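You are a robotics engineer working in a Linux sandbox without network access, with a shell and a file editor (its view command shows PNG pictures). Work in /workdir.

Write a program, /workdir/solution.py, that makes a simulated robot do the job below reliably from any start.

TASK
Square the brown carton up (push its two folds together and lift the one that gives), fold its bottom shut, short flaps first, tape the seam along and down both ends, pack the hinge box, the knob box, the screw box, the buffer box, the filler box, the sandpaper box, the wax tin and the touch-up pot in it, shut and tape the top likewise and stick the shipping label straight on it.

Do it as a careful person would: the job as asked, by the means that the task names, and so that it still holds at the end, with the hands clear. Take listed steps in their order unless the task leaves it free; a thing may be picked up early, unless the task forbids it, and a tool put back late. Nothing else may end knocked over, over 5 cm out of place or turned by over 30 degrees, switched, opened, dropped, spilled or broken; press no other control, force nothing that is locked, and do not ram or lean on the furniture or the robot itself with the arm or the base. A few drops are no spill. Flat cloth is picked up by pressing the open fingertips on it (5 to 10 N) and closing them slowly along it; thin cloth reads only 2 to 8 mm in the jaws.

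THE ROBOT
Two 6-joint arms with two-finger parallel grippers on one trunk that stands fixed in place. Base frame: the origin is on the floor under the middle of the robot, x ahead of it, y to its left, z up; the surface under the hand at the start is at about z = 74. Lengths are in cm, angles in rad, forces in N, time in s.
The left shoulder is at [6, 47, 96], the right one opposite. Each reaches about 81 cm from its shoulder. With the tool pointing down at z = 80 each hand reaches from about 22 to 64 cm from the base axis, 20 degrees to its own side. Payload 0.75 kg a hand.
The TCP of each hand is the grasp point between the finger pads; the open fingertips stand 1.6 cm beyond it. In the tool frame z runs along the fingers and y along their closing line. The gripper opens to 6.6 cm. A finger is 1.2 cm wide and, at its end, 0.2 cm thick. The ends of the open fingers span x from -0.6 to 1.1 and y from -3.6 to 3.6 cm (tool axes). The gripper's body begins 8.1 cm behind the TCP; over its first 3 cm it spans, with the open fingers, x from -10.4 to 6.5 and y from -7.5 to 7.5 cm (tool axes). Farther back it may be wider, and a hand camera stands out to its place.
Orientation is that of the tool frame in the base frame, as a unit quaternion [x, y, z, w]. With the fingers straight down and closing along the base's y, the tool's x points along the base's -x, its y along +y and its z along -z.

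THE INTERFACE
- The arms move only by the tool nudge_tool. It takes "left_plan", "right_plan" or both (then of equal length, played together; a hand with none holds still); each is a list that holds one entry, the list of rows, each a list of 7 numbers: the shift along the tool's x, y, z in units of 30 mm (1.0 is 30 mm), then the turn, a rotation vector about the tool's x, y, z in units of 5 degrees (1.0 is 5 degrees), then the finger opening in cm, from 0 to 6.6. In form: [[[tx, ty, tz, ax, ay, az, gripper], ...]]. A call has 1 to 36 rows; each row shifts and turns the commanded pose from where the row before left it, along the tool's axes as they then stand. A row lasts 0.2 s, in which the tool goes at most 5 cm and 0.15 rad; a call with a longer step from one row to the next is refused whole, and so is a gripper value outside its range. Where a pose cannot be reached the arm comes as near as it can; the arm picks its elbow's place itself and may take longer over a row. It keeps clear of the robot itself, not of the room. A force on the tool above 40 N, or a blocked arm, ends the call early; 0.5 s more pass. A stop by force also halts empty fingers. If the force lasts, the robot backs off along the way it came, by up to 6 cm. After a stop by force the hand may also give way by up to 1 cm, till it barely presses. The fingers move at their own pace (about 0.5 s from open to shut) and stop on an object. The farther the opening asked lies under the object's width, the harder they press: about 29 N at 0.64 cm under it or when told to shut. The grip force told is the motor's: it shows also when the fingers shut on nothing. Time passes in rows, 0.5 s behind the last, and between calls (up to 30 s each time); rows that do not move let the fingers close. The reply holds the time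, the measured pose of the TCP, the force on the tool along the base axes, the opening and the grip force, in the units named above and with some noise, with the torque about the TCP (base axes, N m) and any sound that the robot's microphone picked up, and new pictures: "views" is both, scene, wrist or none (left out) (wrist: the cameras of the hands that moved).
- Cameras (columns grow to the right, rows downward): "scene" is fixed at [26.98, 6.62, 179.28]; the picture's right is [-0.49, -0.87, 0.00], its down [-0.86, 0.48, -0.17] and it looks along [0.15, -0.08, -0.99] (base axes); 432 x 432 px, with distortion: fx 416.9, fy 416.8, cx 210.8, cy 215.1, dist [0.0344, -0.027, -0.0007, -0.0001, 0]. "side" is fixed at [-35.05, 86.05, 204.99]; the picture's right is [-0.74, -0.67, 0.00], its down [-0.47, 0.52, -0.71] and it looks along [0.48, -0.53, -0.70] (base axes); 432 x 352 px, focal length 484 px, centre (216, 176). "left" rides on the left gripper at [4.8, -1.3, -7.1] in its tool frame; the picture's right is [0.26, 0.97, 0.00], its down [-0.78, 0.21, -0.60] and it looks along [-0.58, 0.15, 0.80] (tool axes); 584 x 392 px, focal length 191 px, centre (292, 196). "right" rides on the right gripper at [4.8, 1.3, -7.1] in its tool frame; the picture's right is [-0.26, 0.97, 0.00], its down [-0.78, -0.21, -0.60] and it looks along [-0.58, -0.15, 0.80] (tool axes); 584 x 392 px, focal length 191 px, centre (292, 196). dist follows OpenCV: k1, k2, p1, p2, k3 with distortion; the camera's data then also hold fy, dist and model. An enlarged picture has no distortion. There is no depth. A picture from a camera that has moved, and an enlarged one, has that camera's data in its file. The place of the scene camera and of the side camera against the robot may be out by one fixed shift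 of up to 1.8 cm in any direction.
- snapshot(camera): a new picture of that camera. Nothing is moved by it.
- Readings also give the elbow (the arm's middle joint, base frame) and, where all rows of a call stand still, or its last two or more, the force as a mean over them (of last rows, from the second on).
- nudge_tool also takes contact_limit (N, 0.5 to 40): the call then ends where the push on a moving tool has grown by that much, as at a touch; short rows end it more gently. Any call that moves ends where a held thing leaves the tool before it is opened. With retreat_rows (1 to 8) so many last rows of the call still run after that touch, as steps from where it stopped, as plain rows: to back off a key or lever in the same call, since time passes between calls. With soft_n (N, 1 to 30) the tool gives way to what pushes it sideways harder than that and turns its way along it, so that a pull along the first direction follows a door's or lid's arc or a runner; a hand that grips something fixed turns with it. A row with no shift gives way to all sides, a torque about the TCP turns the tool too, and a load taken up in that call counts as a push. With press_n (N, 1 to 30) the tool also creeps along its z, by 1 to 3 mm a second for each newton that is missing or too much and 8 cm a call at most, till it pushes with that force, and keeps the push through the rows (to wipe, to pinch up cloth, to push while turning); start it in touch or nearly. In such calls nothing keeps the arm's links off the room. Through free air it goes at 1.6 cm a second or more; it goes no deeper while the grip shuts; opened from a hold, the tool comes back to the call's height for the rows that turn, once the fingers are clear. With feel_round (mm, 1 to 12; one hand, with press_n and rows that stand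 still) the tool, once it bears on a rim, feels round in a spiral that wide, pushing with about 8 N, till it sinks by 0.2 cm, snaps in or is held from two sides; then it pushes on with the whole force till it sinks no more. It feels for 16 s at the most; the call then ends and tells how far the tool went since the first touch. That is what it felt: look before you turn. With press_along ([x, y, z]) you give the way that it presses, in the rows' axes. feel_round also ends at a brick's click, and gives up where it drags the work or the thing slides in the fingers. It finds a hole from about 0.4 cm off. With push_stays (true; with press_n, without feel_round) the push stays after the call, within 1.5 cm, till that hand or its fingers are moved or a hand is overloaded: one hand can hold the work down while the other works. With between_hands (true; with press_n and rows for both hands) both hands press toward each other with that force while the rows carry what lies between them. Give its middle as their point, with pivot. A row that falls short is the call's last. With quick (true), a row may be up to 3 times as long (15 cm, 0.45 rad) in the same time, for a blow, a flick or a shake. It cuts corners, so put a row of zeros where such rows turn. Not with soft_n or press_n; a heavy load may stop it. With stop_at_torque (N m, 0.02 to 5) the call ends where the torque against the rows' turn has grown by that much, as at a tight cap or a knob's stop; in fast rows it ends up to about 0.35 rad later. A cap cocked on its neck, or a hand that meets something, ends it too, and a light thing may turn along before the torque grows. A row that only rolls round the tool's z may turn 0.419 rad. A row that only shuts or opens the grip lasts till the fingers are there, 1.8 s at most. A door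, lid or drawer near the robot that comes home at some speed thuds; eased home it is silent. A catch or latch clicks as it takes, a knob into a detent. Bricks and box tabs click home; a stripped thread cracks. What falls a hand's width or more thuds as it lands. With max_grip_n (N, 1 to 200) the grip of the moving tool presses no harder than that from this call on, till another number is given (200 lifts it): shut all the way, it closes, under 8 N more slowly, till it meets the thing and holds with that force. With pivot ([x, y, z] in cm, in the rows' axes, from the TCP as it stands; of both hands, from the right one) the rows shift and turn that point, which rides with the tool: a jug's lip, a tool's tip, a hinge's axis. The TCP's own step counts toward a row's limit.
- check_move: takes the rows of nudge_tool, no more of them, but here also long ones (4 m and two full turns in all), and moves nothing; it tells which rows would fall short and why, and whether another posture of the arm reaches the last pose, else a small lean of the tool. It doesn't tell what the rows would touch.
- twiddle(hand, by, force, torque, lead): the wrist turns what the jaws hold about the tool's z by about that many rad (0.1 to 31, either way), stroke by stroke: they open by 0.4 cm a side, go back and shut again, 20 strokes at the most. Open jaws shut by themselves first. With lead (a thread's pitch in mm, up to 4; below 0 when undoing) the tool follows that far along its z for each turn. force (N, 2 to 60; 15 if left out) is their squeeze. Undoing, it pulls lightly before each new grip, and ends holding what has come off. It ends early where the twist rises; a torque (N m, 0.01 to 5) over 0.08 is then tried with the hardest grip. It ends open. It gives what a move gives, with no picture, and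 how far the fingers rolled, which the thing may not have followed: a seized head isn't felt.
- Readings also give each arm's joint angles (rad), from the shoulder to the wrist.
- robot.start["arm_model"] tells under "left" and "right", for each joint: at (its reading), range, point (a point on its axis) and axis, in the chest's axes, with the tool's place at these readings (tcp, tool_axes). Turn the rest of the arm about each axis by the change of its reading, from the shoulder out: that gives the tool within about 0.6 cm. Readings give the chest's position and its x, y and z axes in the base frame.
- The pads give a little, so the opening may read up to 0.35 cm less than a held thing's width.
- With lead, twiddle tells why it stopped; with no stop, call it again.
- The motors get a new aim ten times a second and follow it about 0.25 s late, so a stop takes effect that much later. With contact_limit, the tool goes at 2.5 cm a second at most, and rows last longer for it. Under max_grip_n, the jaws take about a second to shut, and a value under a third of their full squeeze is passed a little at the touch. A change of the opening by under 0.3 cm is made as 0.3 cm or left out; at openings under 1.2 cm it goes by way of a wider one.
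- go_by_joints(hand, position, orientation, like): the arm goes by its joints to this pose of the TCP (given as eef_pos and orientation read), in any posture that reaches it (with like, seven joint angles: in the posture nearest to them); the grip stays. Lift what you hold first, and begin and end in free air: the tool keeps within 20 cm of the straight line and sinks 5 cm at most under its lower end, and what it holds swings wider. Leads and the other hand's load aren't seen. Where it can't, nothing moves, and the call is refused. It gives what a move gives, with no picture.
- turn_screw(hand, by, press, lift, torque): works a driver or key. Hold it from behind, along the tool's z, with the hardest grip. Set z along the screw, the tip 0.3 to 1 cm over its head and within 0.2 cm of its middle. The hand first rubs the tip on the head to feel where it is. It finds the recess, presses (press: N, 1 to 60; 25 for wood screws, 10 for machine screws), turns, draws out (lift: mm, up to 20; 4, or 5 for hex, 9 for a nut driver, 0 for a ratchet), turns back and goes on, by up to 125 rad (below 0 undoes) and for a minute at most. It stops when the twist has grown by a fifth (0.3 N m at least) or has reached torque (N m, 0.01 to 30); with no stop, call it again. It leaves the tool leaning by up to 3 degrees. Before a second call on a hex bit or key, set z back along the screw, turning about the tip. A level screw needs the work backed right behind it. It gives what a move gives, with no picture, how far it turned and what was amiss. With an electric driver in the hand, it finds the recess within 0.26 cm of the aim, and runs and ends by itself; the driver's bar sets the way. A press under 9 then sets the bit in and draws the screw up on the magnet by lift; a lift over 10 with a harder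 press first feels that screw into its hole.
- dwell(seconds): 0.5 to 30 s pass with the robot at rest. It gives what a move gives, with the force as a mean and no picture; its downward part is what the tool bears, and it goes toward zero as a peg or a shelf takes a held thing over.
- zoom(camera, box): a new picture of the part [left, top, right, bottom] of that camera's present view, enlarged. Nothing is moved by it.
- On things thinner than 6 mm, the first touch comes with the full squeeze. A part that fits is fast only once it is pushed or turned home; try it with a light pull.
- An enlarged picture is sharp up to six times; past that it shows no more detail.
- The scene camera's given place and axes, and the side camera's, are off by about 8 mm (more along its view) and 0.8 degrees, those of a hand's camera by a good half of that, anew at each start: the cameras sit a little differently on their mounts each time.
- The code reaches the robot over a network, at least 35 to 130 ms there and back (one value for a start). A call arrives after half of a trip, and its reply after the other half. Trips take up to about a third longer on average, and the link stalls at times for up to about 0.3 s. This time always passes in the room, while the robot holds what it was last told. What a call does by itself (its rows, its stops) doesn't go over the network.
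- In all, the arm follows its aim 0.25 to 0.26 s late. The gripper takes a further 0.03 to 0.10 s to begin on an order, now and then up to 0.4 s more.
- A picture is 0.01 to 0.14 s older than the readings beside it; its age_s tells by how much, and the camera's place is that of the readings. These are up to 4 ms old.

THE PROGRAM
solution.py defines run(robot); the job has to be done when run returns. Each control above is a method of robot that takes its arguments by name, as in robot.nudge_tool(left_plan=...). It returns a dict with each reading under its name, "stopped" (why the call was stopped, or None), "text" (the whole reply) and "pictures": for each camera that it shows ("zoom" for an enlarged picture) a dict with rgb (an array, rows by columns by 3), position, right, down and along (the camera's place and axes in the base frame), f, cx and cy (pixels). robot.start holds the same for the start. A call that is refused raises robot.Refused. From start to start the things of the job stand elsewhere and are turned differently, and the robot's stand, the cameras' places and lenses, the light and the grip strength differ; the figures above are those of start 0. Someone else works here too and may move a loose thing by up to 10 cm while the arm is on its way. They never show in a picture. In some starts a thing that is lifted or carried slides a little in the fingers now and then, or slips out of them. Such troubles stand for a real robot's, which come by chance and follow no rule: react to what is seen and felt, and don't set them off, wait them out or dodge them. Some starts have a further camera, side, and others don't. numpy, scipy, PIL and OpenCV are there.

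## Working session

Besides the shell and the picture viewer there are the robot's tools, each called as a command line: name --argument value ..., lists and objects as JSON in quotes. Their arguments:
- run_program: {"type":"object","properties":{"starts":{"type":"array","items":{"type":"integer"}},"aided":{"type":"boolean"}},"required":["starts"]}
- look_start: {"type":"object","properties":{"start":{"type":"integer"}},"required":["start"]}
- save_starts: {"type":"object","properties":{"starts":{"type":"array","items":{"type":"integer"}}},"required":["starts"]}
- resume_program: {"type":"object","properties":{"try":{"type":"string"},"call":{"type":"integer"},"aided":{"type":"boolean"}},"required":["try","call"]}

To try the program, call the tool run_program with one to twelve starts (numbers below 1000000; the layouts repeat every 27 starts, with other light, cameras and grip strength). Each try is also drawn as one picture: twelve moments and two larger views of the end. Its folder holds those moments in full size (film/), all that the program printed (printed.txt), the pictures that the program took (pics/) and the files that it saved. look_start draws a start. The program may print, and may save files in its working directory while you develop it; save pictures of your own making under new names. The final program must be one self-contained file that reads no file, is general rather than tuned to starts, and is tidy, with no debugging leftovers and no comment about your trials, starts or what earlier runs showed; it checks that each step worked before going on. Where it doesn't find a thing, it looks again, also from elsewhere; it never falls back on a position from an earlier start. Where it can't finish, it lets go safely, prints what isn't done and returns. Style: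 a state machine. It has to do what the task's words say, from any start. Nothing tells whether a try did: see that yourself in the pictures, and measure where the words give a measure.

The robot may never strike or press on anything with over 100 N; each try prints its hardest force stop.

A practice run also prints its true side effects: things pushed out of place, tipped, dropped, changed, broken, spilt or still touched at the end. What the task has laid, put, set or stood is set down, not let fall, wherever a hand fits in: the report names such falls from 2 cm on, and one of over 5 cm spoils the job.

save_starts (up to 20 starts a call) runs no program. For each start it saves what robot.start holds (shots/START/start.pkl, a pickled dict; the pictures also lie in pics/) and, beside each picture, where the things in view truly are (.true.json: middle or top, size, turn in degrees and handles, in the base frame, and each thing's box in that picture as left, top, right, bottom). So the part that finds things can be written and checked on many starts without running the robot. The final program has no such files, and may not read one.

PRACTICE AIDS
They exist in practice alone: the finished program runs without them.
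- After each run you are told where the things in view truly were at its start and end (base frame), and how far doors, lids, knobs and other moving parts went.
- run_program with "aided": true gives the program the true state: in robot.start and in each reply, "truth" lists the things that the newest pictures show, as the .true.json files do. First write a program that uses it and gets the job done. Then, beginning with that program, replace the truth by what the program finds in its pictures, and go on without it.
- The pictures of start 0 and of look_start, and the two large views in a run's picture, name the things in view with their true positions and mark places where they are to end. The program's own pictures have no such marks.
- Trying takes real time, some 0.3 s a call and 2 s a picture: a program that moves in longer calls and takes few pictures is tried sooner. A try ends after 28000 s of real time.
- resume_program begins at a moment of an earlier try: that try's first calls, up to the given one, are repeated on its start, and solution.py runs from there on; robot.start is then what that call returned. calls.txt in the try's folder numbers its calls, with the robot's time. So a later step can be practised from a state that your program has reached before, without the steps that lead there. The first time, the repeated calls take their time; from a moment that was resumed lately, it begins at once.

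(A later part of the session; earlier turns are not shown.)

```bash
cd /workdir && cat src/a_base.py; cat st.sh lg.sh tp.sh dr.sh
```

```text
"""Square up, tape, pack, seal and label the brown carton. Lengths in cm, base frame."""
import re
from collections import Counter, namedtuple
from functools import lru_cache
from itertools import product

import cv2
import numpy as np
from scipy import ndimage
from scipy.spatial import cKDTree
from scipy.spatial.transform import Rotation

LEFT, RIGHT = "left", "right"
SIDE = {LEFT: -1, RIGHT: 1}
TABLE = 74.0
TIP = 1.6
OPEN = 6.6


class Trouble(Exception):
    """A step that could not be done or did not work."""


class NoWay(Trouble):
    """A pose that the arm cannot get to."""


# ---------------------------------------------------------------- geometry

def vec(*values):
    return np.array(values, float)


EX, EY, EZ = np.eye(3)


def unit(v):
    return np.asarray(v, float) / np.linalg.norm(v)


def turn(axis, degrees):
    return cv2.Rodrigues(unit(axis) * np.radians(degrees))[0]


def rx(degrees):
    c, s = np.cos(np.radians(degrees)), np.sin(np.radians(degrees))
    return np.array([[1, 0, 0], [0, c, -s], [0, s, c]])


def ry(degrees):
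    c, s = np.cos(np.radians(degrees)), np.sin(np.radians(degrees))
    return np.array([[c, 0, s], [0, 1, 0], [-s, 0, c]])


def rz(degrees):
    c, s = np.cos(np.radians(degrees)), np.sin(np.radians(degrees))
    return np.array([[c, -s, 0], [s, c, 0], [0, 0, 1]])


def sind(degrees):
    return np.sin(np.radians(degrees))


def cosd(degrees):
    return np.cos(np.radians(degrees))


def heading(v):
    return np.degrees(np.arctan2(v[1], v[0]))


def wrap(degrees, period=360):
    return (degrees + period / 2) % period - period / 2


def ramp(value, start, end):
    return np.clip((value - start) / (end - start), 0, 1)


def rotvec(R):
    return Rotation.from_matrix(R).as_rotvec()


def from_rotvec(v):
    return cv2.Rodrigues(np.array(v, float))[0]


def axes(z, x):
    """The rotation with this z axis whose x axis is nearest to x."""
    z = unit(z)
    x = unit(np.asarray(x, float) - z * np.dot(x, z))
    return np.c_[x, np.cross(z, x), z]


DOWN = axes(-EZ, -EX)


class Pose:
    def __init__(self, p=(0, 0, 0), R=np.eye(3)):
        self.p, self.R = np.array(p, float), np.array(R, float)

    def __matmul__(self, other):
        if isinstance(other, Pose):
            return Pose(self.p + self.R @ other.p, self.R @ other.R)
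        return np.asarray(other, float) @ self.R.T + self.p

    def __add__(self, shift):
        return Pose(self.p + shift, self.R)

    def inv(self):
        return Pose(-self.R.T @ self.p, self.R.T)

    def ahead(self, cm):
        return self + self.R[:, 2] * cm

    def toward(self, other, part):
        return Pose(self.p + (other.p - self.p) * part, self.R @ from_rotvec(rotvec(self.R.T @ other.R) * part))

    def gap(self, other):
        """Distance in cm and angle in degrees to the other pose."""
        cosine = np.clip((np.trace(self.R.T @ other.R) - 1) / 2, -1, 1)
        return np.linalg.norm(self.p - other.p), np.degrees(np.arccos(cosine))


def tip_at(point, R):
    """The tool pose that has its fingertips at the point."""
    return Pose(point, R).ahead(-TIP)


def on_table(x, y, yaw):
    return Pose((x, y, TABLE), rz(yaw))


# ---------------------------------------------------------------- kinematics (joint angles in degrees)

UPPER_ARM = vec(6, 0, 30)
FOREARM, HAND = 30.0, 20.0
JOINT_LOW = vec(-175, -104, 2, -175, -105, -175)
JOINT_HIGH = vec(109, 70, 178, 175, 126, 175)
FLANGE = np.array([[0, 0, 1], [0, 1, 0], [-1, 0, 0.0]])


def shoulder(hand):
    return vec(6, -47 * SIDE[hand], 96)


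def chain(hand, q):
    """Elbow, wrist and tool pose at these joint angles."""
    s = SIDE[hand]
    upper = rz(s * q[0]) @ ry(q[1])
    fore = upper @ ry(q[2] - 90)
    elbow = shoulder(hand) + upper @ UPPER_ARM
    wrist = elbow + fore[:, 0] * FOREARM
    last = fore @ rx(s * q[3]) @ ry(q[4]) @ rx(s * q[5])
    return elbow, wrist, Pose(wrist + last[:, 0] * HAND, last @ FLANGE)


def forward(hand, q):
    return chain(hand, q)[2]


def postures(hand, pose):
    """Both wrist postures for a tool pose, and how many cm of stretch the arm has to spare."""
    s = SIDE[hand]
    w = pose.p - pose.R[:, 2] * HAND - shoulder(hand)
    d, upper = np.linalg.norm(w), np.linalg.norm(UPPER_ARM)
    bend = np.arctan2(UPPER_ARM[0], UPPER_ARM[2])
    lift = np.arccos(np.clip((upper ** 2 + d * d - FOREARM ** 2) / (2 * upper * d), -1, 1))
    fold = np.arccos(np.clip((d * d - upper ** 2 - FOREARM ** 2) / (2 * upper * FOREARM), -1, 1))
    arm = np.degrees([s * np.arctan2(w[1], w[0]), np.arctan2(np.hypot(w[0], w[1]), w[2]) - lift - bend, fold + bend])
    M = (rz(s * arm[0]) @ ry(arm[1] + arm[2] - 90)).T @ pose.R @ FLANGE.T
    found = [np.r_[arm, np.degrees([s * np.arctan2(f * M[1, 0], -f * M[2, 0]), f * np.arccos(np.clip(M[0, 0], -1, 1)),
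                                    s * np.arctan2(f * M[0, 1], f * M[0, 2])])] for f in (1, -1)]
    return found, upper + FOREARM - d


def inverse(hand, pose, near):
    """The joint angles for a tool pose that continue from `near`."""
    found = [near + wrap(q - near) for q in postures(hand, pose)[0]]
    return min(found, key=lambda q: np.abs(q - near).sum())


def slack(q):
    """Degrees left to the nearest joint limit, the stretched elbow counting as one."""
    return min((q - JOINT_LOW).min(), (JOINT_HIGH - q).min(), q[2] - 28)


def sag_and_friction(hand, q):
    """By how many degrees gravity pulls the joints off their command and friction holds them back."""
    elbow, wrist, tool = chain(hand, q)
    outward = rz(SIDE[hand] * q[0])[:, 0]
    load = (0.5 * elbow + 0.6 * wrist + 0.3 * tool.p - 1.4 * shoulder(hand)) @ outward / 50
    return vec(0, 1.16 * load - 0.4, 0, 0, 0.1, 0), vec(0.15, 0.33 + 0.79 * abs(load), 0.55, 0.3, 0.3, 0.3)


# ---------------------------------------------------------------- motion

class Arm:
    """One arm: its calibration, where it is and what it has been told."""

    def __init__(self, hand, reading):
        self.hand = hand
        self.offsets = np.zeros(6)
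        self.play = np.zeros(6)
        self.mount = Pose()
        self.load = None
        self.gain = np.ones(3)
        self.way = np.zeros(6)
        self.bias = np.zeros(6)
        self.traits = np.tile(vec(0, 1), (6, 1))
        self.doubt = np.tile(np.diag([0.2, 0.3]) ** 2, (6, 1, 1))
        self.read(reading)
        self.grip = min(OPEN, self.opening)
        self.command = self.reported
        self.aim = self.joints.copy()

    def read(self, reading):
        name = self.hand + "_"
        self.joints = np.degrees(np.array(reading[name + "joint angles"])[[0, 1, 3, 4, 5, 6]])
        self.reported = Pose(reading[name + "eef_pos"], Rotation.from_quat(reading[name + "orientation"]).as_matrix())
        self.opening = reading[name + "opening"]
        self.force = np.array(reading[name + "force"])

    @property
    def q(self):
        return self.joints + self.offsets

    @property
    def pose(self):
        """Where the tool truly is."""
        return forward(self.hand, self.q)

    @property
    def goal(self):
        """Where the tool was last sent."""
        return forward(self.hand, self.aim + self.offsets)

    @property
    def tip(self):
        return self.pose.ahead(TIP).p

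    def lag(self, q):
        """How far the joints rest from their command, given the way they last moved."""
        sag, friction = sag_and_friction(self.hand, q)
        return sag + self.traits[:, 0] - self.way * friction * self.traits[:, 1]

    def learn(self):
        """After a move through free air: refines each joint's sag and friction."""
        friction = sag_and_friction(self.hand, self.joints)[1]
        for j, miss in enumerate(self.joints - self.aim + self.bias):
            if abs(self.way[j]) == 1 and abs(miss) < 1.3:
                row = vec(1, -self.way[j] * friction[j])
                gain = self.doubt[j] @ row / (row @ self.doubt[j] @ row + 0.25 ** 2)
                self.traits[j] += gain * miss
                self.doubt[j] += np.diag([0.04, 0.02]) ** 2 - np.outer(gain, row @ self.doubt[j])

    def resting_command(self):
        """The command under which the arm would rest where it is."""
        return forward(self.hand, self.joints - self.lag(self.joints))

    def commands(self, path):
        """Tool commands that lead the joints along a path of true joint angles, in spite of friction."""
        poses = []
        for q in path:
            q = q - self.offsets
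            self.way = np.clip(self.way + (q - self.aim) / 0.15, -1, 1)
            self.bias *= np.exp(-np.abs(q - self.aim).max() / 25)
            self.aim = q
            poses.append(forward(self.hand, q - self.lag(q) - self.bias))
        return poses


class Motion:
    """Moves one or both hands along paths of true tool poses."""

    def __init__(self, robot):
        self.robot = robot
        self.reply = robot.start
        self.heard = Counter()
        self.arms = {hand: Arm(hand, robot.start) for hand in SIDE}

    def take(self, reply):
        self.reply = reply
        self.heard.update(re.findall(r"\w+", " ".join(re.findall(r"heard:(.*)", reply["text"]))))
        for arm in self.arms.values():
            arm.read(reply)
        return reply

    def play(self, commands, **options):
        """Sends tool commands row by row; returns why the robot stopped, or None."""
        rows = {hand: [] for hand in commands}
        ends = {hand: [self.arms[hand].command] for hand in commands}
        for step in zip(*commands.values()):
            gaps = [ends[hand][-1].gap(pose) for hand, pose in zip(commands, step)]
            parts = int(max(max(cm / 4.8, angle / 8.3) for cm, angle in gaps)) + 1
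            for hand, pose in zip(commands, step):
                first = ends[hand][-1]
                for k in range(1, parts + 1):
                    ends[hand].append(first.toward(pose, k / parts))
                    change = ends[hand][-2].inv() @ ends[hand][-1]
                    rows[hand].append([*(change.p / 3), *(np.degrees(rotvec(change.R)) / 5), self.arms[hand].grip])
        count = len(next(iter(rows.values())))
        size = -(-count // -(-count // 36))
        for first in range(0, count, size):
            plans = {hand + "_plan": [np.array(rows[hand][first:first + size]).tolist()] for hand in rows}
            reply = self.take(self.robot.nudge_tool(**plans, **options))
            short = re.search(r".*out of reach.*", reply["text"])
            stopped = reply["stopped"] or short and short.group()
            if stopped:
                self.resume(stopped, {hand: poses[first:first + size + 1] for hand, poses in ends.items()})
                return stopped
        for hand in commands:
            self.arms[hand].command = ends[hand][-1]
        return None

    def resume(self, why, ends):
        """Finds where the commands stand after a stop."""
        row = re.search(r"row (\d+)", why)
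        for hand, poses in ends.items():
            arm = self.arms[hand]
            k = min(int(row.group(1)), len(poses) - 1) if row else 0
            arm.command = arm.reported
            if "out of reach" in why:
                arm.command = arm.resting_command() if hand + " hand out of reach" in self.reply["text"] else poses[k]
            elif row and "row's line" in why:
                way = poses[k].p - poses[k - 1].p
                arm.command = poses[k]
                if np.linalg.norm(way) > 0.02:
                    arm.command = poses[k] + unit(way) * (unit(way) @ (arm.reported.p - poses[k].p))
            arm.aim = arm.joints.copy()

    def trace(self, paths, free=True, **options):
        """Follows paths of true joint angles, one row for each entry; `free` if nothing pushes back."""
        joints = np.stack([np.vstack([self.arms[hand].aim + self.arms[hand].offsets, path])
                           for hand, path in paths.items()])
        parts = np.ceil(np.abs(np.diff(joints, axis=1)).max(axis=(0, 2)) / 11 + 1e-6).astype(int)
        stopped = self.play({hand: self.arms[hand].commands(
            [q for a, b, n in zip(path, path[1:], parts) for q in np.linspace(a, b, n + 1)[1:]])
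            for hand, path in zip(paths, joints)}, **options)
        if free and not stopped:
            for hand in paths:
                self.arms[hand].learn()
        return stopped

    def move(self, speed=3.0, spin=7.0, **options):
        """Goes straight through the tool poses given as left= and right=, at `speed` cm a row."""
        legs = {hand: options.pop(hand) for hand in SIDE if hand in options}
        legs = {hand: [self.arms[hand].goal] + ([way] if isinstance(way, Pose) else list(way))
                for hand, way in legs.items()}
        paths = {hand: [self.arms[hand].aim + self.arms[hand].offsets] for hand in legs}
        for k in range(max(map(len, legs.values())) - 1):
            pairs = {hand: (way[min(k, len(way) - 1)], way[min(k + 1, len(way) - 1)]) for hand, way in legs.items()}
            gaps = [a.gap(b) for a, b in pairs.values()]
            count = max(1, int(np.ceil(max(max(cm / speed, angle / spin) for cm, angle in gaps) - 1e-3)))
            for hand, (a, b) in pairs.items():
                for i in range(1, count + 1):
                    paths[hand].append(inverse(hand, a.toward(b, i / count), paths[hand][-1]))
        return self.trace({hand: path[1:] for hand, path in paths.items()}, **options)

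    def swing(self, **options):
        """Goes by the joints to the true joint angles given as left= and right=."""
        goals = {hand: options.pop(hand) for hand in SIDE if hand in options}
        starts = {hand: self.arms[hand].aim + self.arms[hand].offsets for hand in goals}
        count = max(int(np.max(np.abs(goals[hand] - starts[hand]) / vec(4, 4, 5, 7, 7, 8))) + 1 for hand in goals)
        return self.trace({hand: np.linspace(starts[hand], goals[hand], count + 1)[1:] for hand in goals}, **options)

    def settle(self, *hands, within=0.25, tries=3):
        """In free air: takes out what is left between each tool and its goal."""
        for _ in range(tries):
            commands = {}
            for hand in hands:
                arm = self.arms[hand]
                cm, angle = arm.pose.gap(arm.goal)
                error = arm.joints - arm.aim
                if cm > 1.5 or angle > 3:
                    arm.command = arm.resting_command()
                    arm.bias = np.zeros(6)
                elif cm > within or angle > 5 * within:
                    arm.bias = np.clip(arm.bias + 0.8 * error, -2, 2)
                else:
                    continue
                arm.way = np.where(np.abs(error) > 0.3, -0.8 * np.sign(error), arm.way)
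                commands[hand] = arm.commands([arm.aim + arm.offsets] * 2)
            if not commands:
                return
            self.play(commands)

    def jaws(self, rows=3, **options):
        """Sets the finger openings given as left= and right=."""
        hands = [hand for hand in SIDE if hand in options]
        for hand in hands:
            self.arms[hand].grip = options.pop(hand)
        return self.play({hand: [self.arms[hand].command] * rows for hand in hands}, **options)
#!/bin/bash
# st.sh runprefix : one-line-ish summary of each start
for d in runs/$1*_start*; do echo "== $d"; grep -E "^STATE|^TROUBLE|^FAIL|^END|NOTE|CARTON|GUN|STOWED|SEARCH|WARN|ROUTE${2:+|$2}" $d/log.txt | sed 's/np.float64//g; s/ (the readings are.*//' | awk '/^STATE/{printf "%s%s@%s",(p?" ":""),$2,$3;p=1;next}{if(p)print "";p=0;print}END{if(p)print ""}' | cut -c1-${3:-210}; done
#!/bin/bash
# lg.sh runprefix start from-pattern
f=$(ls -d runs/$1*_start$2 | tail -1)/log.txt
awk "/${3:-STATE}/{f=1} f" $f | grep -v "^END" | cut -c1-${4:-190} | head -${5:-60}
#!/bin/bash
# tp.sh run start : compact tape passes
awk '/^STATE tape/{printf "\n@%s ",$3} /  TAPE/{gsub(/[\[\]]/,""); k=$2","$3; if($5!=a){printf "(a%s) ",$5;a=$5}; printf "%s%s%s ",($2<-11.6||$2>11.55||$3<-0.3?"w" $3:$2),$6,(/RIP/?"*":"")} /heard: snap/&&!/NOTE/{printf "SNAP "} /heard: rip, snap/&&!/NOTE/{printf "SNAP "} /^TROUBLE/{printf "TROUBLE "} END{print ""}' $(ls -d runs/$1*_start$2|tail -1)/log.txt | sed 's/d-0.6/_/g; s/d-0.8/^/g; s/d0\.\([0-9]\)/:\1/g; s/d1\.\([0-9]\)/:1\1/g'
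#!/bin/bash
# dr.sh starts : dry runs, warnings grouped
python3 dry.py $1; cd /tmp/dry; L=$( [ $1 = all ] && seq 0 26 || echo $1 | tr , ' ')
for k in $L; do grep -E '^FAIL|^TROUBLE' $k/log.txt | cut -c1-140 | sed "s/^/$k /"; grep WARN $k/log.txt | sed -E 's/ at [0-9]+\/[0-9]+//g; s/ q=\[[^]]*\]//g; s/ -?[0-9.]+(;|$)/\1/g; s/ +WARN //' | sort -u | sed "s/$/@$k/"; done | awk -F@ 'NF==1{print;next}{a[$1]=a[$1]" "$2}END{for(k in a)print k":"a[k]}' | sort | cut -c1-170
```

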